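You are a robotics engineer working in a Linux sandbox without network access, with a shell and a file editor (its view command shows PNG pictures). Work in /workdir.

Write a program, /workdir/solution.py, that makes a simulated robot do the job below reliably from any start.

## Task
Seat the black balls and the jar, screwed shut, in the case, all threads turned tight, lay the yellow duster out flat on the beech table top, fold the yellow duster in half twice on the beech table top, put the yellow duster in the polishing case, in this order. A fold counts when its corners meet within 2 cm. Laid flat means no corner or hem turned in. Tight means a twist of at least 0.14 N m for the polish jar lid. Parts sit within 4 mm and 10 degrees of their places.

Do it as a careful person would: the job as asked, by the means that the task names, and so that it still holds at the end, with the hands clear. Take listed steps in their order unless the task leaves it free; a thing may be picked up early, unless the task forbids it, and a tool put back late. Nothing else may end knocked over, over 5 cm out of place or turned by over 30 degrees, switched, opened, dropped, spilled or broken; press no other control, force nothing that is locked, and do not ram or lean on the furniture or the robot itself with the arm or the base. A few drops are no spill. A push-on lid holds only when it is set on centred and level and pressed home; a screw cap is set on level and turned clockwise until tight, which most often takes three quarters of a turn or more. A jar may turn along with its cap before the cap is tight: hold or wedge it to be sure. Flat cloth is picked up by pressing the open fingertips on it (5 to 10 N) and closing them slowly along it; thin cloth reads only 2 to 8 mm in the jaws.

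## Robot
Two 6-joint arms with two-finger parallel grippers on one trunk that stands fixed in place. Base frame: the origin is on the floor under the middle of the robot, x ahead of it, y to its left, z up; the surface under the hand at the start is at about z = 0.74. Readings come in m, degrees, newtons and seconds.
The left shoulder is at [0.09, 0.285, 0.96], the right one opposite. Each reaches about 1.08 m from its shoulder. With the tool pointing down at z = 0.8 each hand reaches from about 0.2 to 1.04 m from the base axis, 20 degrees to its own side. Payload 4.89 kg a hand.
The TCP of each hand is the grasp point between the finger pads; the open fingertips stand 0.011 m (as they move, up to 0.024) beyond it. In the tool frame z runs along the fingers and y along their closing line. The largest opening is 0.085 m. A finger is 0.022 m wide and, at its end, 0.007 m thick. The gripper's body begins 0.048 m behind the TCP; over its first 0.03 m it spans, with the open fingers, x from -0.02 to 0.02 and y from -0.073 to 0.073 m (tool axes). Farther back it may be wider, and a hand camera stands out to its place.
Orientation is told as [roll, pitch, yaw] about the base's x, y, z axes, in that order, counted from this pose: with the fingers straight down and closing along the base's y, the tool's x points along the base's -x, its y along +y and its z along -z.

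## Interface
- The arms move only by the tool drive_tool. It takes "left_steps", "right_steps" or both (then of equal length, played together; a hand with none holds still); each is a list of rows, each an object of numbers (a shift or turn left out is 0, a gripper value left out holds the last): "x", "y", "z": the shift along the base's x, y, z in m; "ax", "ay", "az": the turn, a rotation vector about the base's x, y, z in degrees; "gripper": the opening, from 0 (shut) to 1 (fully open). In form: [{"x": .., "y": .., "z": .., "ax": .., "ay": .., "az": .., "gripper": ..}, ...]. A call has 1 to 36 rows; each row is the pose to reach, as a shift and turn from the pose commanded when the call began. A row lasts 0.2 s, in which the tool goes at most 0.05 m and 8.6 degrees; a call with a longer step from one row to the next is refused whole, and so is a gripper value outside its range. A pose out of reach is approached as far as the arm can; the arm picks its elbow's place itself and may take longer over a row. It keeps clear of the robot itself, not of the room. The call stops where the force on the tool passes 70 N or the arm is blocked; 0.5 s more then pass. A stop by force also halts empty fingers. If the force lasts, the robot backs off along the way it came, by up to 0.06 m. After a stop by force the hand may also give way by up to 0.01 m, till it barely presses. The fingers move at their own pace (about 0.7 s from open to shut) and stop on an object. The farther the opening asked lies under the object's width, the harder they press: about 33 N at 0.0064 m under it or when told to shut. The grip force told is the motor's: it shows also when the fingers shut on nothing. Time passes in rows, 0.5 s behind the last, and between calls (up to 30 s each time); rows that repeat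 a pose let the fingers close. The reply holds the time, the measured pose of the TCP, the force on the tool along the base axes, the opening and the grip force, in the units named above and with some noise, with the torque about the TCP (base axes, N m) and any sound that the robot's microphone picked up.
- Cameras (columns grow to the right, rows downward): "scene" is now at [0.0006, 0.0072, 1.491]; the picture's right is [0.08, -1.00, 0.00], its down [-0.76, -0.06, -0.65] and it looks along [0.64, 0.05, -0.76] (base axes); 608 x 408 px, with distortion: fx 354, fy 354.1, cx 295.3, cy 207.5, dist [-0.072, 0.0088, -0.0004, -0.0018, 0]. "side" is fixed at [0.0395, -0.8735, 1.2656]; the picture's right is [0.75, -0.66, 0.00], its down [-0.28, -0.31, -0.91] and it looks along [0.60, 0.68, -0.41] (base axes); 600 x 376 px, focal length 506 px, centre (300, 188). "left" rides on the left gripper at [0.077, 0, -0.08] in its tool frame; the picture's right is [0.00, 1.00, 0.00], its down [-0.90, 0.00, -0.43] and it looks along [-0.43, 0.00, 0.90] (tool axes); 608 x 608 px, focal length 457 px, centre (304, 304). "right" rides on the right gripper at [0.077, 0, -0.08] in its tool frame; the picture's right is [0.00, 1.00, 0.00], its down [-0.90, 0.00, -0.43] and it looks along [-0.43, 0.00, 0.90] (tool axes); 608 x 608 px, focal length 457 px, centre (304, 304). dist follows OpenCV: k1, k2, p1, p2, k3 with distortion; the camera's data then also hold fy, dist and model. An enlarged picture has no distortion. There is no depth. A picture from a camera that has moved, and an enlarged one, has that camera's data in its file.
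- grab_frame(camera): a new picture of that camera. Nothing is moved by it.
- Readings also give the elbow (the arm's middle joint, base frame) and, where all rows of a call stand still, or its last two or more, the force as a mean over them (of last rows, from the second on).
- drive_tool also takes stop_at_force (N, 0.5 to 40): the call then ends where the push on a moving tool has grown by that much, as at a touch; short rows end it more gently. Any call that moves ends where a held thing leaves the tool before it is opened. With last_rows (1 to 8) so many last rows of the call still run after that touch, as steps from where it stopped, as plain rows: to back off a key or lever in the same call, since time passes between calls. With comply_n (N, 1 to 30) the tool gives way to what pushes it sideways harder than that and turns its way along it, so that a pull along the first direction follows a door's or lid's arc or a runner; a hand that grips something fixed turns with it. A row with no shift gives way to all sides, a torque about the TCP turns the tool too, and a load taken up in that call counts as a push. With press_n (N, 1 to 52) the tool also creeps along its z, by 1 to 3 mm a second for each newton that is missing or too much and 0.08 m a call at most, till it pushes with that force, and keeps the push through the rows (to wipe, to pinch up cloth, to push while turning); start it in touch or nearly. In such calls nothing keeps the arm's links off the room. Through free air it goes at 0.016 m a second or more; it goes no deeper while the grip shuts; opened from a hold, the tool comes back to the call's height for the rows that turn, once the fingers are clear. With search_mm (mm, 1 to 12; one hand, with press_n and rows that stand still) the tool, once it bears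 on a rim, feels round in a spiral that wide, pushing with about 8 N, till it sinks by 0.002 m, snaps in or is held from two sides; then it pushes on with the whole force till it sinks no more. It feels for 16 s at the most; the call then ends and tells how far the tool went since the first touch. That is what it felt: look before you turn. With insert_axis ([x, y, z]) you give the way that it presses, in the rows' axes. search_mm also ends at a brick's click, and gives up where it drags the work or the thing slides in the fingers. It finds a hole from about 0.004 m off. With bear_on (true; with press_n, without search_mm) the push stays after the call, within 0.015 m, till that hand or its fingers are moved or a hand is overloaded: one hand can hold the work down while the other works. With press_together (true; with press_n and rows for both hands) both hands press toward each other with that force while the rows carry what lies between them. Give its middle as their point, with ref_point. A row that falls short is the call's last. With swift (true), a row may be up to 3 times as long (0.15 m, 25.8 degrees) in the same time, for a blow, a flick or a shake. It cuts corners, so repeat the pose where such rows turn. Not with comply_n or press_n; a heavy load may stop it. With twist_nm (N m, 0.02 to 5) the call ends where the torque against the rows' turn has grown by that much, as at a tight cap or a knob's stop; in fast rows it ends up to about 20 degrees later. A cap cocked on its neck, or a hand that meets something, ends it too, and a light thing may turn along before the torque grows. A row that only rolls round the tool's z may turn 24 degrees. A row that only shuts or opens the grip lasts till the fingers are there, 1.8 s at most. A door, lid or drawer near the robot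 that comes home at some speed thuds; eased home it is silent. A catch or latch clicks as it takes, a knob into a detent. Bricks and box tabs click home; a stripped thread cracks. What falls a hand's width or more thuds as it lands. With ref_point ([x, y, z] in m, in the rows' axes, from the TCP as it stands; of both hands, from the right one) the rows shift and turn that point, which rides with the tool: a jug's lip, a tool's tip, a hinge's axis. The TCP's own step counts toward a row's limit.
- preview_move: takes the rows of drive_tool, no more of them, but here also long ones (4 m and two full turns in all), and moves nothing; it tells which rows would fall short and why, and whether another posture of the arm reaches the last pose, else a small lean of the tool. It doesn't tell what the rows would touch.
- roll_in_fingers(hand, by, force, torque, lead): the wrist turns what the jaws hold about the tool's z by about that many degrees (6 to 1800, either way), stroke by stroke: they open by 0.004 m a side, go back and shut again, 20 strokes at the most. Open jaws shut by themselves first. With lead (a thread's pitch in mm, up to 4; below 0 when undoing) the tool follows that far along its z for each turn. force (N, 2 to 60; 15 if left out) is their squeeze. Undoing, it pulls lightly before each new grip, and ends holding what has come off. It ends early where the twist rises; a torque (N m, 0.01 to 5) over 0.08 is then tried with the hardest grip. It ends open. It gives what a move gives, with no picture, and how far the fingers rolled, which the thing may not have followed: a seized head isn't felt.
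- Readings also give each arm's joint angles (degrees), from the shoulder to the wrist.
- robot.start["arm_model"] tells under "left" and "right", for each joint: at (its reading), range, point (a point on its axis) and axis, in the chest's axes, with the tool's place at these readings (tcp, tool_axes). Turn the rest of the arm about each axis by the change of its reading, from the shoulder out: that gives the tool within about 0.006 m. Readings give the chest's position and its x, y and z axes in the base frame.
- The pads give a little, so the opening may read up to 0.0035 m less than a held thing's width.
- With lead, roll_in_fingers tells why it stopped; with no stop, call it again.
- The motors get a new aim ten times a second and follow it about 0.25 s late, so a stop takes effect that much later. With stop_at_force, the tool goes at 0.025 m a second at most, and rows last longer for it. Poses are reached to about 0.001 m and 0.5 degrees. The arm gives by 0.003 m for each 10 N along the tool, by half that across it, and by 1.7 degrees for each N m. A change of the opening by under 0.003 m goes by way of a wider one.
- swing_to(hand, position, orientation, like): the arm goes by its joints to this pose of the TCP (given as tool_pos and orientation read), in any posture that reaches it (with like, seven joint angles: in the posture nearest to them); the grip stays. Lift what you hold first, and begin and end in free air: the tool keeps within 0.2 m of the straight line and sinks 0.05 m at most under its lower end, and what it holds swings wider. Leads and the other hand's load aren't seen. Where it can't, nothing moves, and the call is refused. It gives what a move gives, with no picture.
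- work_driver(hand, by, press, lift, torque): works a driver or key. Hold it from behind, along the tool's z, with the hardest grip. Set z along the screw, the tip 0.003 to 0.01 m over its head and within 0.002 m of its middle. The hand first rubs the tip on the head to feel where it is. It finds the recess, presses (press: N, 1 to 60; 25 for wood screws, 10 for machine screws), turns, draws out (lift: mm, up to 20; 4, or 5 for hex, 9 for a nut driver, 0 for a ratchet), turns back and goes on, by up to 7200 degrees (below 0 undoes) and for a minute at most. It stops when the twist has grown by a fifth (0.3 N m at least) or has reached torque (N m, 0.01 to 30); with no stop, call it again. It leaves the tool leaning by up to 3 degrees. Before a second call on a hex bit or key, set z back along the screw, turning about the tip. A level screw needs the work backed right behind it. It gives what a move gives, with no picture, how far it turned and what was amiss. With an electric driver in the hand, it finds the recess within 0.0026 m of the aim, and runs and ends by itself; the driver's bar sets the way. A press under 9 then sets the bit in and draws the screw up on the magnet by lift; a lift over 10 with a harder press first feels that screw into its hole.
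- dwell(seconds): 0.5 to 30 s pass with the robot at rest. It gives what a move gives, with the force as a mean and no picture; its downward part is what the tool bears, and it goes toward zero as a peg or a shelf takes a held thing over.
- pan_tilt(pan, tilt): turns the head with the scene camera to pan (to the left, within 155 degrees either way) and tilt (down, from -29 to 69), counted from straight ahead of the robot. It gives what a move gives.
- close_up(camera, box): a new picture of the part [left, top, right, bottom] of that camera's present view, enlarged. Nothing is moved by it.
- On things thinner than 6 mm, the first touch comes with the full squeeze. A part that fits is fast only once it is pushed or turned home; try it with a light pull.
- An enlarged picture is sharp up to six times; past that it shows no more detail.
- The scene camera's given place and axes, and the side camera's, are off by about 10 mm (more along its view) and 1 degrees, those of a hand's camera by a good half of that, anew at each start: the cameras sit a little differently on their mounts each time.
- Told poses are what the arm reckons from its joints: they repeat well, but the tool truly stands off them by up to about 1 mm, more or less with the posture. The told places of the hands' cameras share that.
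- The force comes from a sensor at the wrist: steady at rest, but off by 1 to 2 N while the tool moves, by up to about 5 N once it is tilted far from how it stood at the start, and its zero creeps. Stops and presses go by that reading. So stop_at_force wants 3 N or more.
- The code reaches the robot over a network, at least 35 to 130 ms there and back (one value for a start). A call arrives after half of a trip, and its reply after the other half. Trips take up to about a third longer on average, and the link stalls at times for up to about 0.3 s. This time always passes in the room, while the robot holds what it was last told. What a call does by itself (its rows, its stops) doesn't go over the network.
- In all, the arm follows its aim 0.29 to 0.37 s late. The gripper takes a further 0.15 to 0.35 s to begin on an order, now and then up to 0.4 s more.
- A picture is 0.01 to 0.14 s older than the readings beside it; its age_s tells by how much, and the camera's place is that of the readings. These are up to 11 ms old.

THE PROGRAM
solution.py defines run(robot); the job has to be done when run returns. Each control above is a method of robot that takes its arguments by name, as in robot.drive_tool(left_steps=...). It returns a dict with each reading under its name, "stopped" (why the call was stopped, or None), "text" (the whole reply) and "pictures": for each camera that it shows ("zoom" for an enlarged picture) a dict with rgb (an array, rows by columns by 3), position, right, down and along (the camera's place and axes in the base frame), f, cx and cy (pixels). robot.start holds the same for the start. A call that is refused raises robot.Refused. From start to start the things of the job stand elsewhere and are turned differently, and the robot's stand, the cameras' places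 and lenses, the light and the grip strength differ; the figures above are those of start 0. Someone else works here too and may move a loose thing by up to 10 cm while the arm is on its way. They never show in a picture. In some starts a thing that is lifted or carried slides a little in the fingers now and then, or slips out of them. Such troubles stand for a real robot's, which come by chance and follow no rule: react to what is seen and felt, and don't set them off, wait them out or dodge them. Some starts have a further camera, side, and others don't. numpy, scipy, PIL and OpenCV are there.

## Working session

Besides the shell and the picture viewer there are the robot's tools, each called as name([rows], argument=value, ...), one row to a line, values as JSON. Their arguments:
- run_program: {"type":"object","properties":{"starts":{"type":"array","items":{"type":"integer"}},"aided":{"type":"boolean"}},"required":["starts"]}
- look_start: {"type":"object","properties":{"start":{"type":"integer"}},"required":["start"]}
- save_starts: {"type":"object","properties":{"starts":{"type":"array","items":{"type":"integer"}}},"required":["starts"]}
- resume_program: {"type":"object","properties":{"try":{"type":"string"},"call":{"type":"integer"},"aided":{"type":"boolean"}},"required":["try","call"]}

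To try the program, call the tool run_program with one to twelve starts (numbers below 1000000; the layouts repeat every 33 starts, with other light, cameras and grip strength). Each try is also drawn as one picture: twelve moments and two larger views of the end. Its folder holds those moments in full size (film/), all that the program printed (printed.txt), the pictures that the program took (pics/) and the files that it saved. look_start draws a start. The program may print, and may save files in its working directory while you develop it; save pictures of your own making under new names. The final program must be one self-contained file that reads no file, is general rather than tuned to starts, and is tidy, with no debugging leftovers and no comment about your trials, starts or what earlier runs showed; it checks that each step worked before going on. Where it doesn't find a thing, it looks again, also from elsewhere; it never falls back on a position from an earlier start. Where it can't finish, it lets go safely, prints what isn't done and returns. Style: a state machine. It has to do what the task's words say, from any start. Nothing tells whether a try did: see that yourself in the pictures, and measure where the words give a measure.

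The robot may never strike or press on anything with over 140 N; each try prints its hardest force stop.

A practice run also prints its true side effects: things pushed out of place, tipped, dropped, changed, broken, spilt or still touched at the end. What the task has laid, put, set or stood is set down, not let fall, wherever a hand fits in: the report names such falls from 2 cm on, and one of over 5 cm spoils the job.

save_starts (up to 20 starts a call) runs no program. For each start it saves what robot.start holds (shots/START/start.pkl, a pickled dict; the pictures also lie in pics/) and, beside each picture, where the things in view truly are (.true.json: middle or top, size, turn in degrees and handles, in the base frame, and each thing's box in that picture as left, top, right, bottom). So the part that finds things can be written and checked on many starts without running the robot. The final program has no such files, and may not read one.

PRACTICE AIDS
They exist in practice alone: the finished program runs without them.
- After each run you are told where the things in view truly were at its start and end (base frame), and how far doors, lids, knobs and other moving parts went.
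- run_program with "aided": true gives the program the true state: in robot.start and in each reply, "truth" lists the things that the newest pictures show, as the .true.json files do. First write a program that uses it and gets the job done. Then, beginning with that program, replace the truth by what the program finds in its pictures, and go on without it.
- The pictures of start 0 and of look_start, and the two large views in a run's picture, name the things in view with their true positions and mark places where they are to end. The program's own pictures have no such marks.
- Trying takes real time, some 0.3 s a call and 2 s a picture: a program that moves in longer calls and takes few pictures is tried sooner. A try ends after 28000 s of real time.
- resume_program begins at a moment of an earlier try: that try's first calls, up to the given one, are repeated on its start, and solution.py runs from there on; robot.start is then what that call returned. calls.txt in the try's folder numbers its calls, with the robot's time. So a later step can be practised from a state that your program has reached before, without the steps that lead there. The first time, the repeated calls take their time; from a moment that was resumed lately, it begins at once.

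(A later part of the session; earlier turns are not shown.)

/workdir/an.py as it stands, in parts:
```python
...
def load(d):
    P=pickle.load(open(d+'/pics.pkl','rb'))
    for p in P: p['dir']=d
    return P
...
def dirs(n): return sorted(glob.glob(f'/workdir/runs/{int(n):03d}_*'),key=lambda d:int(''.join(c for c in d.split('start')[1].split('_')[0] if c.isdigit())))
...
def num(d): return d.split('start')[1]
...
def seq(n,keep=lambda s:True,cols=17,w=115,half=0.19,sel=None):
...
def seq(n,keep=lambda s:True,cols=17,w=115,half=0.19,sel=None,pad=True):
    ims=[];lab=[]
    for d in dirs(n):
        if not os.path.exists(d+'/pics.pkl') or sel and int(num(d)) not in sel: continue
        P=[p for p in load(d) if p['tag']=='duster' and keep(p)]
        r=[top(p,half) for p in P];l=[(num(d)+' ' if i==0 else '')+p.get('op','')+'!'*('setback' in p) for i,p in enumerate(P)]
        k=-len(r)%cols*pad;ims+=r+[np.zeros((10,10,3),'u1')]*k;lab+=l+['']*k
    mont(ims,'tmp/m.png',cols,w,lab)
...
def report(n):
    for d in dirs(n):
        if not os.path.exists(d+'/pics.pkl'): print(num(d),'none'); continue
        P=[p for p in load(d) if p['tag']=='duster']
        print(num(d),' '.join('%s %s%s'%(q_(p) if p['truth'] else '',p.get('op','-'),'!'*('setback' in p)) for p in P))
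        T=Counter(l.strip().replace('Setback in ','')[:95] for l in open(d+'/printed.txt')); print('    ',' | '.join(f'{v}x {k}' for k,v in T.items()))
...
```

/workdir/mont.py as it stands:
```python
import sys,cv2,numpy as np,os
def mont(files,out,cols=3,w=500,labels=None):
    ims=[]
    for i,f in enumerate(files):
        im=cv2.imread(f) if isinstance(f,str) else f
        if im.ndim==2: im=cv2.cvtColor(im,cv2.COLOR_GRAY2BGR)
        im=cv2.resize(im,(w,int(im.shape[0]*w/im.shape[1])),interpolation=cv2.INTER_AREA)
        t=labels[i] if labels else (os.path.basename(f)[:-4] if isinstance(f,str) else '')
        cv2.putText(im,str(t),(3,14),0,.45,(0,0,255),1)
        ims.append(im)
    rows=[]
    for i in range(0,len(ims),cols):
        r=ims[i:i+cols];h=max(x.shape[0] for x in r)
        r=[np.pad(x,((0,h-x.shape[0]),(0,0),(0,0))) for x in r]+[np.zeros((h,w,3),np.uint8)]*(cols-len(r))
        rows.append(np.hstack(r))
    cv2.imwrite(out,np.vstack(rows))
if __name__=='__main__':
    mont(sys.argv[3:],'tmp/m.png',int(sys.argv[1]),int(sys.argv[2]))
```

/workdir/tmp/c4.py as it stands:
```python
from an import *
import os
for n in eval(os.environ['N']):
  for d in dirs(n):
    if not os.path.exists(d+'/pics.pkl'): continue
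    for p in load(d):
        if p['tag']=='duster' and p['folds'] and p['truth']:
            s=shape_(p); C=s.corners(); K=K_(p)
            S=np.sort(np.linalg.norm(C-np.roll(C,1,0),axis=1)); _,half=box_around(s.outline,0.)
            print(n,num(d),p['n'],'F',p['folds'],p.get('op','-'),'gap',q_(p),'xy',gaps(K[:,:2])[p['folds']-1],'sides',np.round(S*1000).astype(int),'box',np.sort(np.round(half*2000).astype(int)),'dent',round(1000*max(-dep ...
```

run_program(starts=[100,102,105,107,109,112,116,119,122,124,127,130], aided=true)

```text
start 100: the program ran to its end; ended at 682 s after 318 calls; force stops 0; side effects: none; picture: runs/043_start100/film.png
truly, at the start (base frame, m): polish jar middle [0.503, -0.173, 0.763], turned -91.0 degrees; black ball middle [0.511, -0.238, 0.751], turned -99.0 degrees; black ball middle [0.538, -0.333, 0.746], turned 11.0 degrees; polish jar lid middle [0.586, -0.031, 0.746], turned 66.0 degrees; yellow duster middle [0.674, 0.459, 0.762], its own corners [[0.671, 0.469, 0.741], [0.635, 0.357, 0.741], [0.63, 0.455, 0.789], [0.727, 0.56, 0.74]], 23% lying open; beech table top top [0.743, 0.08, 0.74], turned 90.0 degrees; polishing case top [0.679, -0.235, 0.745], turned -90.0 degrees; ball rest middle [0.507, -0.258, 0.744], turned -13.0 degrees; polishing case middle [0.713, -0.235, 0.75], turned -90.0 degrees
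truly, at the end (base frame, m): polish jar middle [0.805, -0.235, 0.767], turned -152.0 degrees; polish jar lid middle [0.805, -0.235, 0.788], turned -56.0 degrees; yellow duster middle [0.687, -0.237, 0.749], its own corners [[0.734, -0.172, 0.746], [0.759, -0.173, 0.746], [0.758, -0.167, 0.746], [0.763, -0.182, 0.747]], 24% lying open; beech table top top [0.743, 0.08, 0.74], turned 90.0 degrees; polishing case top [0.679, -0.235, 0.745], turned -90.0 degrees; ball rest middle [0.507, -0.258, 0.744], turned -13.0 degrees
truly, parts that move: light switch rocker turns from -7 (shut) to 7 (open) degrees: 7 at the start, 7 to 7 on the way, 7 at the end
The job is done.

start 102: the program ran to its end; ended at 802 s after 376 calls; force stops 0; side effects: none; picture: runs/043_start102/film.png
truly, at the start (base frame, m): polish jar middle [0.606, -0.455, 0.763], turned -111.0 degrees; black ball middle [0.71, -0.464, 0.746], turned 165.0 degrees; black ball middle [0.658, -0.037, 0.746], turned -55.0 degrees; polish jar lid middle [0.723, -0.019, 0.746], turned -124.0 degrees; yellow duster middle [0.77, 0.311, 0.76], its own corners [[0.752, 0.31, 0.745], [0.776, 0.208, 0.742], [0.724, 0.309, 0.802], [0.814, 0.446, 0.743]], 19% lying open; beech table top top [0.843, 0.03, 0.74], turned 90.0 degrees; polishing case top [0.779, -0.285, 0.745], turned -90.0 degrees; ball rest middle [0.617, -0.368, 0.744], turned 0.0 degrees
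truly, at the end (base frame, m): polish jar middle [0.906, -0.285, 0.767], turned -152.0 degrees; black ball middle [0.906, -0.215, 0.762], turned -175.0 degrees; polish jar lid middle [0.906, -0.285, 0.788], turned 129.0 degrees; yellow duster middle [0.786, -0.287, 0.748], its own corners [[0.856, -0.217, 0.746], [0.855, -0.232, 0.758], [0.854, -0.223, 0.762], [0.852, -0.221, 0.759]], 25% lying open; beech table top top [0.843, 0.03, 0.74], turned 90.0 degrees; polishing case top [0.78, -0.285, 0.745], turned -90.0 degrees; ball rest middle [0.617, -0.368, 0.744], turned 0.0 degrees
truly, parts that move: light switch rocker turns from -7 (shut) to 7 (open) degrees: 7 at the start, 7 to 7 on the way, 7 at the end
Setback in seating the jar: the jar slid in the fingers
The job is done.

start 105: the program ran to its end; ended at 1124 s after 511 calls; force stops 0; side effects: none; picture: runs/043_start105/film.png
truly, at the start (base frame, m): polish jar middle [0.471, -0.128, 0.763], turned -101.0 degrees; black ball middle [0.476, -0.289, 0.746], turned 142.0 degrees; black ball middle [0.468, -0.212, 0.746], turned -122.0 degrees; polish jar lid middle [0.5, -0.565, 0.746], turned 164.0 degrees; yellow duster middle [0.647, 0.259, 0.761], its own corners [[0.683, 0.241, 0.741], [0.658, 0.166, 0.741], [0.585, 0.265, 0.764], [0.681, 0.401, 0.741]], 23% lying open; beech table top top [0.693, -0.02, 0.74], turned 90.0 degrees; polishing case top [0.629, -0.335, 0.745], turned -90.0 degrees; polishing case middle [0.663, -0.335, 0.75], turned -90.0 degrees; ball rest middle [0.467, -0.418, 0.744], turned 0.0 degrees
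truly, at the end (base frame, m): polish jar middle [0.756, -0.335, 0.767], turned -152.0 degrees; black ball middle [0.755, -0.405, 0.762], turned -137.0 degrees; polish jar lid middle [0.756, -0.335, 0.788], turned 116.0 degrees; yellow duster middle [0.627, -0.334, 0.749], its own corners [[0.681, -0.257, 0.754], [0.659, -0.27, 0.748], [0.686, -0.27, 0.754], [0.687, -0.254, 0.748]], 25% lying open; beech table top top [0.693, -0.02, 0.74], turned 90.0 degrees; polishing case top [0.63, -0.335, 0.745], turned -90.0 degrees; ball rest middle [0.467, -0.418, 0.744], turned 0.0 degrees; polishing case middle [0.664, -0.335, 0.75], turned -90.0 degrees
Setback in laying the duster flat: the fingers have no hold of the duster
The job is done.

start 107: the program ran to its end; ended at 552 s after 267 calls; force stops 0; side effects: none; picture: runs/043_start107/film.png
truly, at the start (base frame, m): polish jar middle [0.677, -0.093, 0.763], turned -7.0 degrees; black ball middle [0.662, -0.535, 0.746], turned -171.0 degrees; black ball middle [0.652, 0.005, 0.746], turned -167.0 degrees; polish jar lid middle [0.631, -0.274, 0.746], turned -70.0 degrees; yellow duster middle [0.831, 0.384, 0.757], its own corners [[0.848, 0.395, 0.74], [0.814, 0.295, 0.741], [0.789, 0.41, 0.747], [0.83, 0.508, 0.741]], 21% lying open; beech table top top [0.843, 0.03, 0.74], turned 90.0 degrees; polishing case top [0.779, -0.285, 0.745], turned -90.0 degrees; ball rest middle [0.617, -0.368, 0.744], turned 0.0 degrees; polishing case middle [0.813, -0.285, 0.75], turned -90.0 degrees
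truly, at the end (base frame, m): polish jar middle [0.905, -0.285, 0.767], turned -32.0 degrees; black ball middle [0.905, -0.214, 0.762], turned -95.0 degrees; polish jar lid middle [0.905, -0.285, 0.788], turned -157.0 degrees; yellow duster middle [0.783, -0.289, 0.749], its own corners [[0.854, -0.218, 0.754], [0.853, -0.232, 0.749], [0.854, -0.225, 0.746], [0.855, -0.22, 0.747]], 25% lying open; beech table top top [0.843, 0.03, 0.74], turned 90.0 degrees; polishing case top [0.779, -0.285, 0.745], turned -90.0 degrees; ball rest middle [0.617, -0.368, 0.744], turned 0.0 degrees
truly, parts that move: light switch rocker turns from -7 (shut) to 7 (open) degrees: 7 at the start, 7 to 7 on the way, 7 at the end
The job is done.

start 109: the program ran to its end; ended at 1254 s after 553 calls; force stops 0; side effects: none; picture: runs/043_start109/film.png
truly, at the start (base frame, m): polish jar middle [0.475, -0.491, 0.763], turned -69.0 degrees; black ball middle [0.233, -0.771, 0.746], turned -24.0 degrees; black ball middle [0.163, -0.674, 0.746], turned -86.0 degrees; polish jar lid middle [0.335, -0.531, 0.746], turned -160.0 degrees; yellow duster middle [0.912, -0.26, 0.757], its own corners [[0.917, -0.239, 0.741], [0.84, -0.313, 0.741], [0.987, -0.338, 0.741], [0.978, -0.172, 0.741]], 29% lying open; beech table top top [0.688, -0.504, 0.74], turned 45.0 degrees; polishing case top [0.42, -0.682, 0.745], turned -135.0 degrees; ball rest middle [0.247, -0.626, 0.744], turned -45.0 degrees
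truly, at the end (base frame, m): polish jar middle [0.511, -0.772, 0.767], turned -76.0 degrees; black ball middle [0.56, -0.722, 0.762], turned 25.0 degrees; black ball middle [0.462, -0.823, 0.762], turned -38.0 degrees; polish jar lid middle [0.511, -0.772, 0.788], turned 108.0 degrees; yellow duster middle [0.776, -0.347, 0.748], its own corners [[0.733, -0.277, 0.747], [0.69, -0.374, 0.744], [0.9, -0.461, 0.741], [0.761, -0.332, 0.745]], 37% lying open; beech table top top [0.688, -0.504, 0.74], turned 45.0 degrees; polishing case top [0.421, -0.684, 0.745], turned -134.0 degrees; light switch rocker middle [1.226, -0.377, 1.143], turned to 7.0 degrees (shut -7.0, open 7.0)
truly, parts that move: light switch rocker turns from -7 (shut) to 7 (open) degrees: 7 at the start, 7 to 7 on the way, 7 at the end
Setback in laying the duster flat: the fingers have no hold of the duster
Setback in laying the duster flat: the fingers have no hold of the duster
CUT

start 112: the program ran to its end; ended at 660 s after 309 calls; force stops 0; side effects: none; picture: runs/043_start112/film.png
truly, at the start (base frame, m): polish jar middle [0.72, -0.207, 0.763], turned 113.0 degrees; black ball middle [0.641, -0.527, 0.751], turned 15.0 degrees; black ball middle [0.79, -0.267, 0.746], turned -19.0 degrees; polish jar lid middle [0.771, -0.66, 0.746], turned -78.0 degrees; yellow duster middle [0.789, 0.256, 0.757], its own corners [[0.81, 0.269, 0.741], [0.827, 0.171, 0.741], [0.787, 0.301, 0.779], [0.759, 0.404, 0.744]], 24% lying open; beech table top top [0.893, -0.12, 0.74], turned 90.0 degrees; polishing case top [0.829, -0.435, 0.745], turned -90.0 degrees; ball rest middle [0.642, -0.547, 0.744], turned 4.0 degrees; polishing case middle [0.863, -0.435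, 0.75], turned -90.0 degrees
truly, at the end (base frame, m): polish jar middle [0.955, -0.435, 0.767], turned 88.0 degrees; black ball middle [0.955, -0.364, 0.762], turned 48.0 degrees; polish jar lid middle [0.955, -0.435, 0.788], turned -139.0 degrees; yellow duster middle [0.837, -0.434, 0.75], its own corners [[0.912, -0.369, 0.755], [0.908, -0.384, 0.754], [0.914, -0.378, 0.746], [0.913, -0.373, 0.754]], 25% lying open; beech table top top [0.893, -0.12, 0.74], turned 90.0 degrees; polishing case top [0.829, -0.434, 0.745], turned -90.0 degrees; ball rest middle [0.642, -0.547, 0.744], turned 4.0 degrees
truly, parts that move: light switch rocker turns from -7 (shut) to 7 (open) degrees: 7 at the start, 7 to 7 on the way, 7 at the end
The job is done.

start 116: the program ran to its end; ended at 758 s after 372 calls; force stops 0; side effects: none; picture: runs/043_start116/film.png
truly, at the start (base frame, m): polish jar middle [0.478, -0.107, 0.763], turned -27.0 degrees; black ball middle [0.58, -0.449, 0.746], turned 155.0 degrees; polish jar lid middle [0.432, -0.193, 0.746], turned -94.0 degrees; yellow duster middle [0.577, 0.387, 0.759], its own corners [[0.575, 0.401, 0.741], [0.506, 0.304, 0.741], [0.671, 0.345, 0.741], [0.618, 0.496, 0.741]], 28% lying open; beech table top top [0.643, 0.03, 0.74], turned 90.0 degrees; polishing case top [0.579, -0.285, 0.745], turned -90.0 degrees; polishing case middle [0.613, -0.285, 0.75], turned -90.0 degrees; ball rest middle [0.417, -0.368, 0.744], turned 0.0 degrees
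truly, at the end (base frame, m): polish jar middle [0.707, -0.285, 0.767], turned -31.0 degrees; black ball middle [0.706, -0.215, 0.762], turned 169.0 degrees; black ball middle [0.706, -0.355, 0.762], turned -121.0 degrees; polish jar lid middle [0.707, -0.285, 0.788], turned 163.0 degrees; yellow duster middle [0.584, -0.285, 0.749], its own corners [[0.652, -0.214, 0.746], [0.646, -0.213, 0.747], [0.649, -0.211, 0.753], [0.65, -0.227, 0.753]], 25% lying open; beech table top top [0.643, 0.03, 0.74], turned 90.0 degrees; polishing case top [0.58, -0.285, 0.745], turned -90.0 degrees; ball rest middle [0.417, -0.368, 0.744], turned 0.0 degrees; polishing case middle [0.614, -0.285, 0.75], turned -90.0 degrees; light switch rocker middle [0.934, 0.5, 1.143], turned to 7.0 degrees (shut -7.0, open 7.0)
truly, parts that move: light switch rocker turns from -7 (shut) to 7 (open) degrees: 7 at the start, 7 to 7 on the way, 7 at the end
Setback in seating the balls: the ball is no longer where it was seen
Setback in seating the balls: the ball is no longer where it was seen
Setback in seating the balls: the ball is no longer where it was seen
Setback in seating the balls: the ball is no longer where it was seen
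Setback in seating the balls: the ball is no longer where it was seen
Setback in seating the balls: the ball is no longer where it was seen
Setback in laying the duster flat: the fingers have no hold of the duster
The job is done.

start 119: the program ran to its end; ended at 1257 s after 566 calls; force stops 0; side effects: none; picture: runs/043_start119/film.png
truly, at the start (base frame, m): polish jar middle [0.673, -0.099, 0.763], turned -171.0 degrees; black ball middle [0.765, -0.329, 0.746], turned 27.0 degrees; black ball middle [0.718, 0.086, 0.746], turned -131.0 degrees; polish jar lid middle [0.673, -0.18, 0.746], turned -36.0 degrees; yellow duster middle [0.851, 0.407, 0.759], its own corners [[0.865, 0.403, 0.741], [0.836, 0.302, 0.746], [0.847, 0.419, 0.797], [0.901, 0.54, 0.741]], 24% lying open; beech table top top [0.893, 0.13, 0.74], turned 90.0 degrees; polishing case top [0.829, -0.185, 0.745], turned -90.0 degrees; ball rest middle [0.667, -0.268, 0.744], turned 0.0 degrees
truly, at the end (base frame, m): polish jar middle [0.956, -0.185, 0.767], turned 148.0 degrees; black ball middle [0.956, -0.115, 0.762], turned 26.0 degrees; polish jar lid middle [0.956, -0.185, 0.788], turned -172.0 degrees; yellow duster middle [0.873, 0.218, 0.753], its own corners [[0.769, 0.176, 0.741], [0.788, 0.163, 0.74], [0.881, 0.223, 0.742], [0.892, 0.253, 0.761]], 28% lying open; beech table top top [0.893, 0.13, 0.74], turned 90.0 degrees; polishing case top [0.83, -0.184, 0.745], turned -90.0 degrees; ball rest middle [0.667, -0.268, 0.744], turned 0.0 degrees
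truly, parts that move: light switch rocker turns from -7 (shut) to 7 (open) degrees: 7 at the start, 7 to 7 on the way, 7 at the end
Setback in laying the duster flat: the fingers have no hold of the duster
Setback in laying the duster flat: the fingers have no hold of the duster
Setback in laying the duster flat: the fingers have no hold of the duster
Setback in laying the duster flat: the fingers have no hold of the duster
CUT

start 122: the program ran to its end; ended at 913 s after 412 calls; force stops 0; side effects: none; picture: runs/043_start122/film.png
truly, at the start (base frame, m): polish jar middle [0.604, 0.068, 0.763], turned 24.0 degrees; black ball middle [0.507, -0.155, 0.746], turned 55.0 degrees; black ball middle [0.542, -0.125, 0.746], turned 145.0 degrees; polish jar lid middle [0.719, -0.307, 0.746], turned 140.0 degrees; yellow duster middle [0.611, 0.491, 0.758], its own corners [[0.615, 0.516, 0.741], [0.593, 0.4, 0.741], [0.579, 0.526, 0.755], [0.651, 0.606, 0.741]], 19% lying open; beech table top top [0.743, 0.18, 0.74], turned 90.0 degrees; polishing case top [0.679, -0.135, 0.745], turned -90.0 degrees; ball rest middle [0.517, -0.218, 0.744], turned 0.0 degrees; polishing case middle [0.713, -0.135, 0.75], turned -90.0 degrees
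truly, at the end (base frame, m): polish jar middle [0.806, -0.135, 0.767], turned -92.0 degrees; black ball middle [0.806, -0.065, 0.762], turned 130.0 degrees; polish jar lid middle [0.806, -0.135, 0.788], turned 48.0 degrees; yellow duster middle [0.678, -0.14, 0.75], its own corners [[0.736, -0.068, 0.747], [0.733, -0.07, 0.748], [0.746, -0.075, 0.758], [0.744, -0.068, 0.746]], 25% lying open; beech table top top [0.743, 0.18, 0.74], turned 90.0 degrees; polishing case top [0.68, -0.135, 0.745], turned -90.0 degrees; ball rest middle [0.517, -0.218, 0.744], turned 0.0 degrees
truly, parts that move: light switch rocker turns from -7 (shut) to 7 (open) degrees: 7 at the start, 7 to 7 on the way, 7 at the end
Setback in seating the jar: the jar is no longer where it was seen
Setback in seating the jar: stopped in row 15 (right hand): the held thing left the tool; the commanded pose is now the measured one
The job is done.

start 124: the program ran to its end; ended at 859 s after 409 calls; force stops 0; side effects: none; picture: runs/043_start124/film.png
truly, at the start (base frame, m): polish jar middle [0.661, -0.321, 0.763], turned -50.0 degrees; black ball middle [0.784, -0.584, 0.746], turned 24.0 degrees; black ball middle [0.627, -0.415, 0.746], turned 43.0 degrees; polish jar lid middle [0.724, -0.525, 0.746], turned -69.0 degrees; yellow duster middle [0.857, 0.317, 0.758], its own corners [[0.868, 0.316, 0.74], [0.822, 0.235, 0.741], [0.933, 0.322, 0.776], [0.931, 0.443, 0.741]], 27% lying open; beech table top top [0.893, -0.02, 0.74], turned 90.0 degrees; polishing case top [0.829, -0.335, 0.745], turned -90.0 degrees; ball rest middle [0.667, -0.418, 0.744], turned 0.0 degrees; polishing case middle [0.863, -0.335, 0.75], turned -90.0 degrees
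truly, at the end (base frame, m): polish jar middle [0.955, -0.335, 0.767], turned -36.0 degrees; black ball middle [0.95, -0.405, 0.762], turned 95.0 degrees; black ball middle [0.96, -0.265, 0.762], turned 38.0 degrees; polish jar lid middle [0.955, -0.335, 0.788], turned -102.0 degrees; yellow duster middle [0.832, -0.327, 0.748], its own corners [[0.904, -0.264, 0.76], [0.912, -0.28, 0.756], [0.907, -0.266, 0.746], [0.909, -0.268, 0.755]], 26% lying open; beech table top top [0.893, -0.02, 0.74], turned 90.0 degrees; polishing case top [0.829, -0.326, 0.745], turned -94.0 degrees; ball rest middle [0.667, -0.418, 0.744], turned 0.0 degrees
truly, parts that move: light switch rocker turns from -7 (shut) to 7 (open) degrees: 7 at the start, 7 to 7 on the way, 7 at the end
Setback in finding the case: the case is not in sight
Setback in screwing the jar shut: stopped in row 13 (right hand): the held thing left the tool; the commanded pose is now the measured one
Setback in laying the duster flat: the fingers have no hold of the duster
The job is done.

start 127: the program ran to its end; ended at 594 s after 295 calls; force stops 0; side effects: none; picture: runs/043_start127/film.png
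truly, at the start (base frame, m): polish jar middle [0.609, -0.231, 0.763], turned -143.0 degrees; black ball middle [0.573, -0.294, 0.746], turned -9.0 degrees; black ball middle [0.645, -0.29, 0.746], turned -27.0 degrees; polish jar lid middle [0.715, -0.499, 0.746], turned -127.0 degrees; yellow duster middle [0.823, 0.329, 0.759], its own corners [[0.824, 0.334, 0.741], [0.801, 0.231, 0.741], [0.826, 0.288, 0.773], [0.865, 0.461, 0.741]], 23% lying open; beech table top top [0.843, 0.03, 0.74], turned 90.0 degrees; polishing case top [0.779, -0.285, 0.745], turned -90.0 degrees; ball rest middle [0.617, -0.368, 0.744], turned 0.0 degrees; polishing case middle [0.813, -0.285, 0.75], turned -90.0 degrees
truly, at the end (base frame, m): polish jar middle [0.907, -0.285, 0.767], turned -152.0 degrees; black ball middle [0.906, -0.355, 0.762], turned -11.0 degrees; black ball middle [0.907, -0.214, 0.762], turned -26.0 degrees; polish jar lid middle [0.907, -0.285, 0.788], turned 178.0 degrees; yellow duster middle [0.784, -0.287, 0.75], its own corners [[0.84, -0.211, 0.746], [0.844, -0.219, 0.755], [0.84, -0.212, 0.755], [0.839, -0.212, 0.748]], 24% lying open; beech table top top [0.843, 0.03, 0.74], turned 90.0 degrees; polishing case top [0.781, -0.285, 0.745], turned -90.0 degrees; ball rest middle [0.617, -0.368, 0.744], turned 0.0 degrees
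truly, parts that move: light switch rocker turns from -7 (shut) to 7 (open) degrees: 7 at the start, 7 to 7 on the way, 7 at the end
The job is done.

start 130: the program ran to its end; ended at 1252 s after 582 calls; force stops 0; side effects: none; picture: runs/043_start130/film.png
truly, at the start (base frame, m): polish jar middle [0.706, -0.131, 0.763], turned 15.0 degrees; black ball middle [0.685, -0.198, 0.746], turned -125.0 degrees; black ball middle [0.759, 0.073, 0.746], turned -46.0 degrees; polish jar lid middle [0.823, -0.358, 0.746], turned 70.0 degrees; yellow duster middle [0.896, 0.485, 0.76], its own corners [[0.929, 0.459, 0.741], [0.864, 0.374, 0.759], [0.867, 0.515, 0.79], [0.945, 0.629, 0.741]], 26% lying open; beech table top top [0.943, 0.13, 0.74], turned 90.0 degrees; polishing case top [0.879, -0.185, 0.745], turned -90.0 degrees; ball rest middle [0.717, -0.268, 0.744], turned 0.0 degrees
truly, at the end (base frame, m): polish jar middle [1.007, -0.184, 0.767], turned 25.0 degrees; black ball middle [1.011, -0.115, 0.762], turned -99.0 degrees; black ball middle [1.003, -0.254, 0.762], turned -79.0 degrees; polish jar lid middle [1.007, -0.184, 0.79], turned -120.0 degrees; yellow duster middle [0.789, 0.166, 0.744], its own corners [[0.69, 0.338, 0.741], [0.633, 0.057, 0.754], [0.901, 0.008, 0.744], [0.842, 0.276, 0.741]], 79% lying open; beech table top top [0.943, 0.13, 0.74], turned 90.0 degrees; polishing case top [0.881, -0.177, 0.745], turned -93.0 degrees; ball rest middle [0.717, -0.268, 0.744], turned 0.0 degrees
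truly, parts that move: light switch rocker turns from -7 (shut) to 7 (open) degrees: 7 at the start, 7 to 7 on the way, 7 at the end
Setback in seating the jar: the jar slid in the fingers
Setback in laying the duster flat: the fingers have no hold of the duster
Setback in laying the duster flat: the fingers have no hold of the duster
CUT
```

```bash
cd /workdir && python3 -c "
from an import *
report(43)"
```

```text
100 107 single 52 slide 38 pair 157 pair 272 smooth 273 pair 285 fold1 6 slide 7 fold2 8 slide 8 stow 31 -
     1x The job is done.
102 105 single 78 single 177 slide 129 pair 118 slide 120 pair 224 smooth 239 pair 278 fold1 22 slide 23 fold2 18 slide 18 stow 19 -
     1x seating the jar: the jar slid in the fingers | 1x The job is done.
105 79 single 91 pair 180 slide 180 pair 225 slide 125 pair 224 slide 210 single 81 slide 81 pair 217 pair 284 fold1 18 slide 19 fold2 167 single! 158 pair 176 slide 170 pair 280 fold1 18 slide 37 fold2 37 slide 31 stow 32 -
     1x laying the duster flat: the fingers have no hold of the duster | 1x The job is done.
107 106 single 85 slide 80 pair 290 fold1 7 slide 8 fold2 14 slide 14 stow 15 -
     1x The job is done.
109 91 single 75 single 108 slide 88 pair 133 slide 133 pair! 136 slide 135 pair! 191 smooth 201 slide 135 single 158 single 154 slide 149 single 113 slide 112 pair 128 slide 117 pair 194 slide 178 single 120 slide 129 single 137 slide 146 pair 130 slide 126 single 66 slide 62 -
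     2x laying the duster flat: the fingers have no hold of the duster | 1x CUT
112 99 single 70 slide 65 pair 84 slide 89 pair 291 fold1 16 slide 16 fold2 14 slide 15 slide 14 stow 16 -
     1x The job is done.
116 104 single 49 slide 39 pair! 100 slide 101 pair 278 smooth 289 fold1 10 slide 9 fold2 12 slide 12 stow 16 -
     6x seating the balls: the ball is no longer where it was seen | 1x laying the duster flat: the fingers have no hold of the duster | 1x The job is done.
119 105 single 92 slide 91 pair! 233 pair 256 smooth 271 slide 231 pair 285 fold1 9 single 156 slide 152 pair! 260 smooth 264 slide 178 pair 275 fold1 4 slide 11 single 7 pair 26 single! 10 slide 23 pair 19 slide 37 single! 29 single 23 -
     4x laying the duster flat: the fingers have no hold of the duster | 1x CUT
122 97 single 23 pair 26 slide 22 pair 43 slide 41 pair 65 single 68 slide 68 pair 97 slide 99 pair 279 smooth 281 fold1 19 slide 36 fold2 20 slide 18 stow 17 -
     1x seating the jar: the jar is no longer where it was seen | 1x seating the jar: stopped in row 15 (right hand): the held thing left the tool; the commanded po | 1x The job is done.
124 93 single 41 slide 46 single 144 slide 150 pair! 251 smooth 214 slide 130 pair 281 smooth 285 fold1 14 slide 14 fold2 15 slide 14 slide 14 stow 18 -
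     1x finding the case: the case is not in sight | 1x screwing the jar shut: stopped in row 13 (right hand): the held thing left the tool; the comman | 1x laying the duster flat: the fingers have no hold of the duster | 1x The job is done.
127 70 single 126 slide 117 pair 215 pair 275 smooth 277 fold1 6 slide 7 fold2 13 slide 11 stow 13 -
     1x The job is done.
130 109 single 52 slide 45 pair 109 slide 99 pair 86 single! 149 slide 139 pair 140 single 60 slide 66 pair 72 single 44 slide 45 pair 81 single 48 slide 56 pair 110 single 146 slide 141 pair 147 slide 148 pair! 248 smooth 265 slide 175 pair 164 -
     1x seating the jar: the jar slid in the fingers | 2x laying the duster flat: the fingers have no hold of the duster | 1x CUT
```

```bash
cd /workdir && python3 -c "
from an import *
seq(43,cols=14,w=135,sel=(109,119,130,105))"
```

```text
(no output)
```

View /workdir/tmp/m.png

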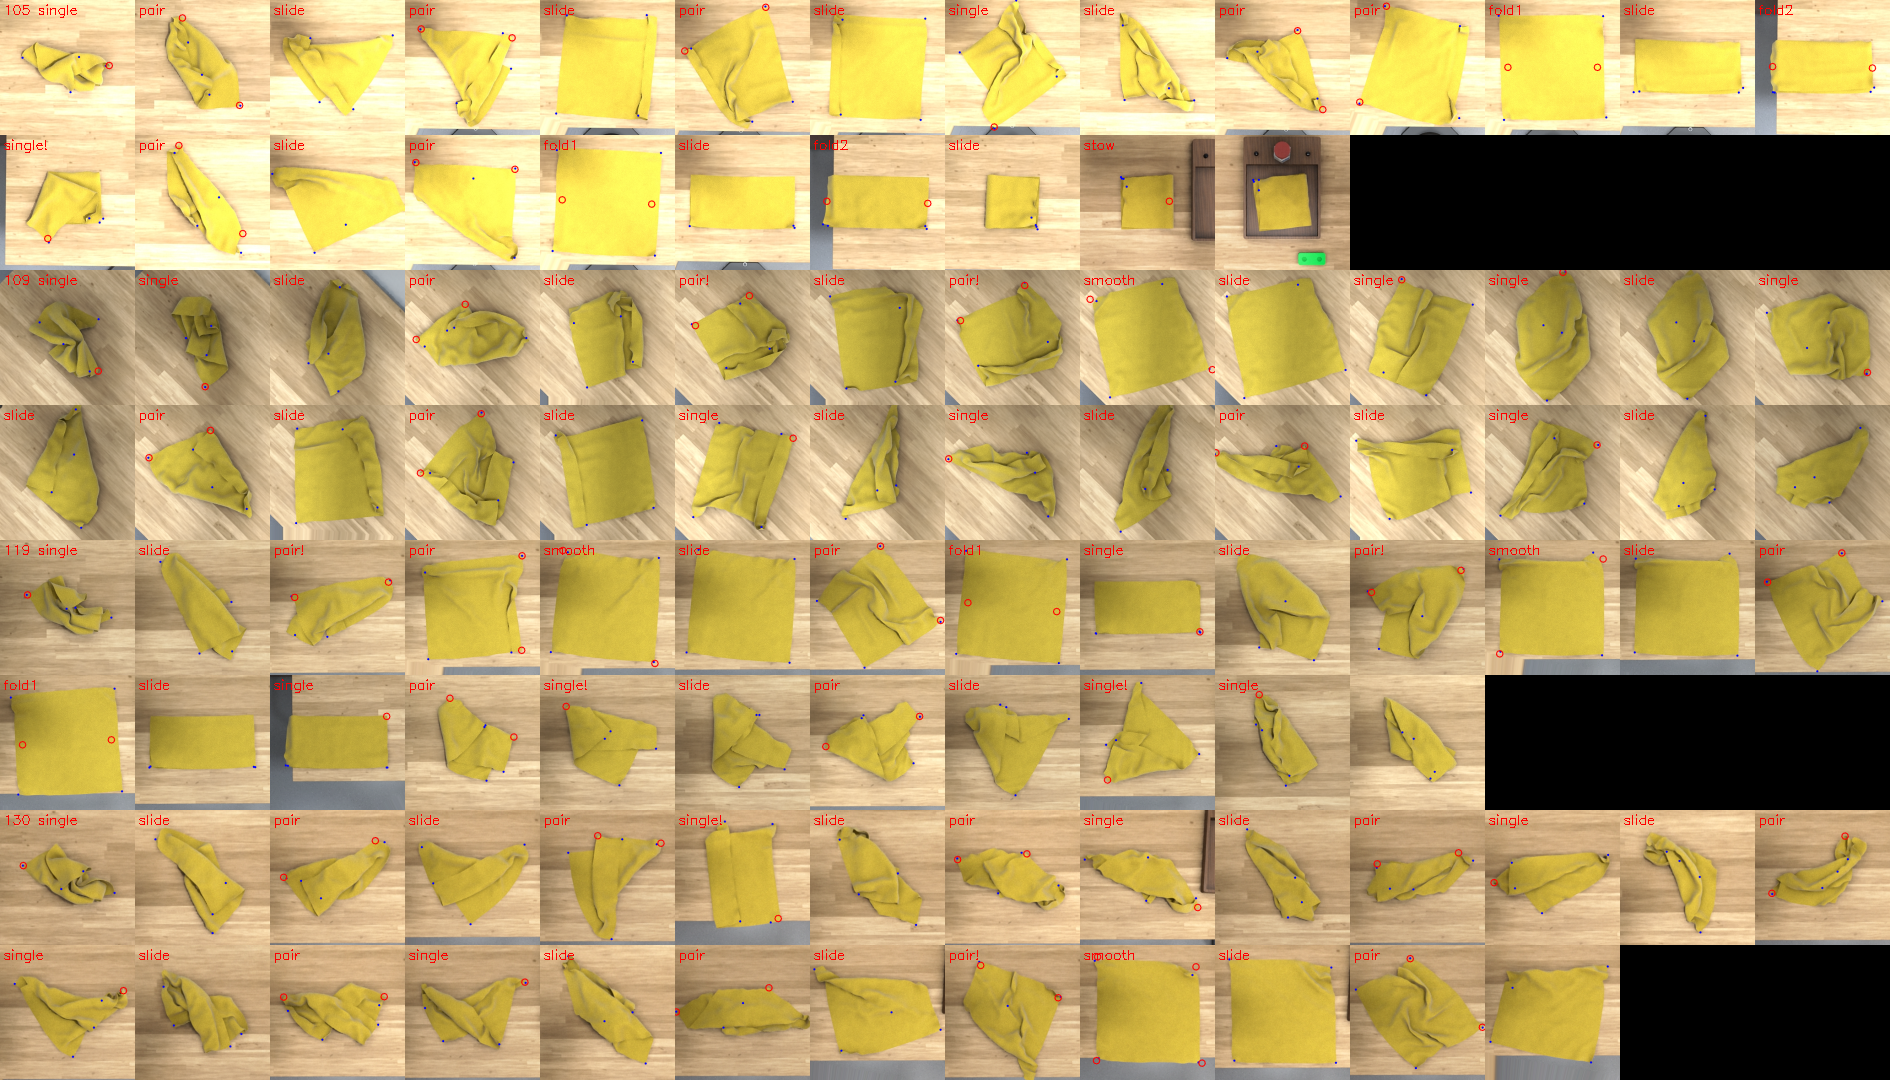

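```bash
cd /workdir && python3 -c "
from an import *
seq(43,cols=14,w=135,sel=(100,102,107,112,116,122,124,127),pad=False)
for d in dirs(43):
    print(num(d),' '.join(p['op'][0]+p['op'][-1]+str(np.round(np.array(p['widths'])*1e4).astype(int).tolist()).replace(' ','').replace('],[','|')[1:-1] for p in load(d) if 'widths' in p and p['op']!='single'))
"; N=43, python3 - < tmp/c4.py | cut -d' ' -f2- | grep -v "F 2 slide" | sed 's/cov.*//'
```

```text
100 pr[19,26|19,26|19,26] pr[19,19|19,19|19,19] pr[19,19|19,19|16,19] f1[19,26|19,26] f2[19] sw[67|64]
102 pr[19,67|19,67|19,16] pr[19,16|19,16|19,16] pr[16,19|16,19|19,19] f1[19,19|19,19] f2[19] sw[64|64]
105 pr[24,119|24,116|24,116] pr[24,19|24,19|24,19] pr[24,24|24,24|16,24] pr[19,19|19,19|19,19] pr[19,19|19,19|19,19] f1[19,19|19,19] f2[16] pr[24,19|24,19|24,19] pr[16,19|16,19|16,19] f1[27,27|27,27] f2[24] sw[43|43]
107 pr[19,19|19,19|19,19] f1[19,19|19,19] f2[19] sw[67|67]
109 pr[20,28|20,28|20,28] pr[4,20|16,28|16,28|16,28] pr[16,0|20,20|20,20|20,20] pr[16,28|16,28|16,28] pr[16,20|16,20|16,20] pr[16,20|16,20|16,20]
112 pr[17,29|17,29|17,29] pr[19,17|19,17|19,17] f1[19,24|19,24] f2[19] sw[55|55]
116 pr[20,9|32,20|32,20|32,20] pr[20,20|20,20|20,20] f1[20,20|20,20] f2[20] sw[64|64]
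119 pr[0,20|15,20|15,20|15,20] pr[15,20|15,20|15,24] pr[20,24|20,24|20,24] f1[20,20|20,20] pr[20,11|20,24|20,24|20,24] pr[20,20|20,20|20,20] f1[29,29|29,29] pr[35,20|35,20|40,20] pr[20,20|20,20|20,20]
122 pr[23,20|23,20|23,20] pr[20,17|20,17|20,17] pr[20,17|20,17|20,17] pr[20,17|20,17|20,17] pr[17,17|17,17|17,17] f1[20,20|20,20] f2[20] sw[53|50]
124 pr[28,12|20,16|20,16|20,16] pr[20,16|20,16|20,16] f1[20,20|20,20] f2[20] sw[52|52]
127 pr[23,23|23,21|23,21] pr[21,23|21,23|21,23] f1[21,21|21,21] f2[21] sw[71|53]
130 pr[20,20|20,20|20,20] pr[20,60|20,60|20,60] pr[16,20|16,20|16,20] pr[32,16|32,16|32,16] pr[24,16|24,16|24,16] pr[84,24|20,24|16,24] pr[20,16|20,16|20,16] pr[12,20|20,24|20,24|20,24] pr[20,20|20,20|20,20]
100 256 F 1 slide gap 6 xy 6 sides [147 148 294 298] box [151 298] dent 10 
100 271 F 1 fold2 gap 7 xy 7 sides [146 148 288 291] box [149 293] dent 10 
100 296 F 2 stow gap 8 xy 8 sides [147 149 150 150] box [151 151] dent 6 
100 314 F 2 - gap 31 xy 31 sides [143 148 150 150] box [151 151] dent 9 
102 313 F 1 slide gap 22 xy 13 sides [147 148 295 296] box [150 298] dent 4 
102 329 F 1 fold2 gap 23 xy 14 sides [146 147 288 289] box [150 291] dent 10 
102 354 F 2 stow gap 18 xy 13 sides [147 147 150 152] box [149 154] dent 3 
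102 372 F 2 - gap 19 xy 15 sides [146 148 149 152] box [151 152] dent 4 
105 332 F 1 slide gap 18 xy 16 sides [145 147 295 304] box [151 307] dent 11 
105 347 F 1 fold2 gap 19 xy 14 sides [144 147 273 287] box [149 291] dent 10 
105 359 F 2 single gap 167 xy 167 sides [132 174 202 222] box [197 213] dent 54 
105 449 F 1 slide gap 18 xy 11 sides [147 147 294 295] box [151 296] dent 6 
105 464 F 1 fold2 gap 37 xy 11 sides [145 148 278 291] box [148 295] dent 10 
105 489 F 2 stow gap 31 xy 31 sides [145 147 147 151] box [148 152] dent 3 
105 507 F 2 - gap 32 xy 32 sides [145 145 149 152] box [151 152] dent 5 
107 207 F 1 slide gap 7 xy 7 sides [146 149 293 297] box [151 301] dent 3 
107 217 F 1 fold2 gap 8 xy 8 sides [144 148 282 284] box [150 287] dent 7 
107 242 F 2 stow gap 14 xy 13 sides [146 147 148 151] box [148 151] dent 3 
107 263 F 2 - gap 15 xy 14 sides [147 148 149 153] box [152 154] dent 10 
112 236 F 1 slide gap 16 xy 10 sides [147 147 294 295] box [151 298] dent 2 
112 251 F 1 fold2 gap 16 xy 9 sides [145 147 282 288] box [149 291] dent 5 
112 287 F 2 stow gap 14 xy 11 sides [147 147 149 150] box [148 151] dent 2 
112 305 F 2 - gap 16 xy 16 sides [139 146 153 155] box [150 154] dent 9 
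116 310 F 1 slide gap 10 xy 10 sides [148 148 294 296] box [151 298] dent 2 
116 325 F 1 fold2 gap 9 xy 9 sides [146 148 290 292] box [149 296] dent 5 
116 350 F 2 stow gap 12 xy 9 sides [146 147 147 149] box [148 150] dent 2 
116 368 F 2 - gap 16 xy 16 sides [143 145 151 153] box [152 153] dent 6 
119 285 F 1 single gap 9 xy 4 sides [147 148 293 300] box [150 299] dent 13 
119 405 F 1 slide gap 4 xy 4 sides [148 148 292 298] box [151 299] dent 7 
119 421 F 1 single gap 11 xy 3 sides [146 148 274 293] box [150 292] dent 15 
122 356 F 1 slide gap 19 xy 16 sides [146 148 295 300] box [150 300] dent 11 
122 365 F 1 fold2 gap 36 xy 15 sides [145 149 286 297] box [150 295] dent 10 
122 390 F 2 stow gap 18 xy 17 sides [146 148 149 150] box [149 153] dent 6 
122 408 F 2 - gap 17 xy 14 sides [146 146 148 150] box [149 150] dent 6 
124 335 F 1 slide gap 14 xy 9 sides [147 148 294 297] box [152 300] dent 7 
124 345 F 1 fold2 gap 14 xy 10 sides [145 147 284 284] box [151 287] dent 6 
124 381 F 2 stow gap 14 xy 12 sides [145 148 149 153] box [152 153] dent 5 
124 405 F 2 - gap 18 xy 18 sides [148 150 155 156] box [156 157] dent 9 
127 232 F 1 slide gap 6 xy 5 sides [148 148 293 296] box [151 297] dent 5 
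127 248 F 1 fold2 gap 7 xy 4 sides [147 147 285 286] box [150 290] dent 8 
127 273 F 2 stow gap 11 xy 7 sides [146 146 148 152] box [148 154] dent 2 
127 291 F 2 - gap 13 xy 9 sides [144 145 146 153] box [148 153] dent 7 
```

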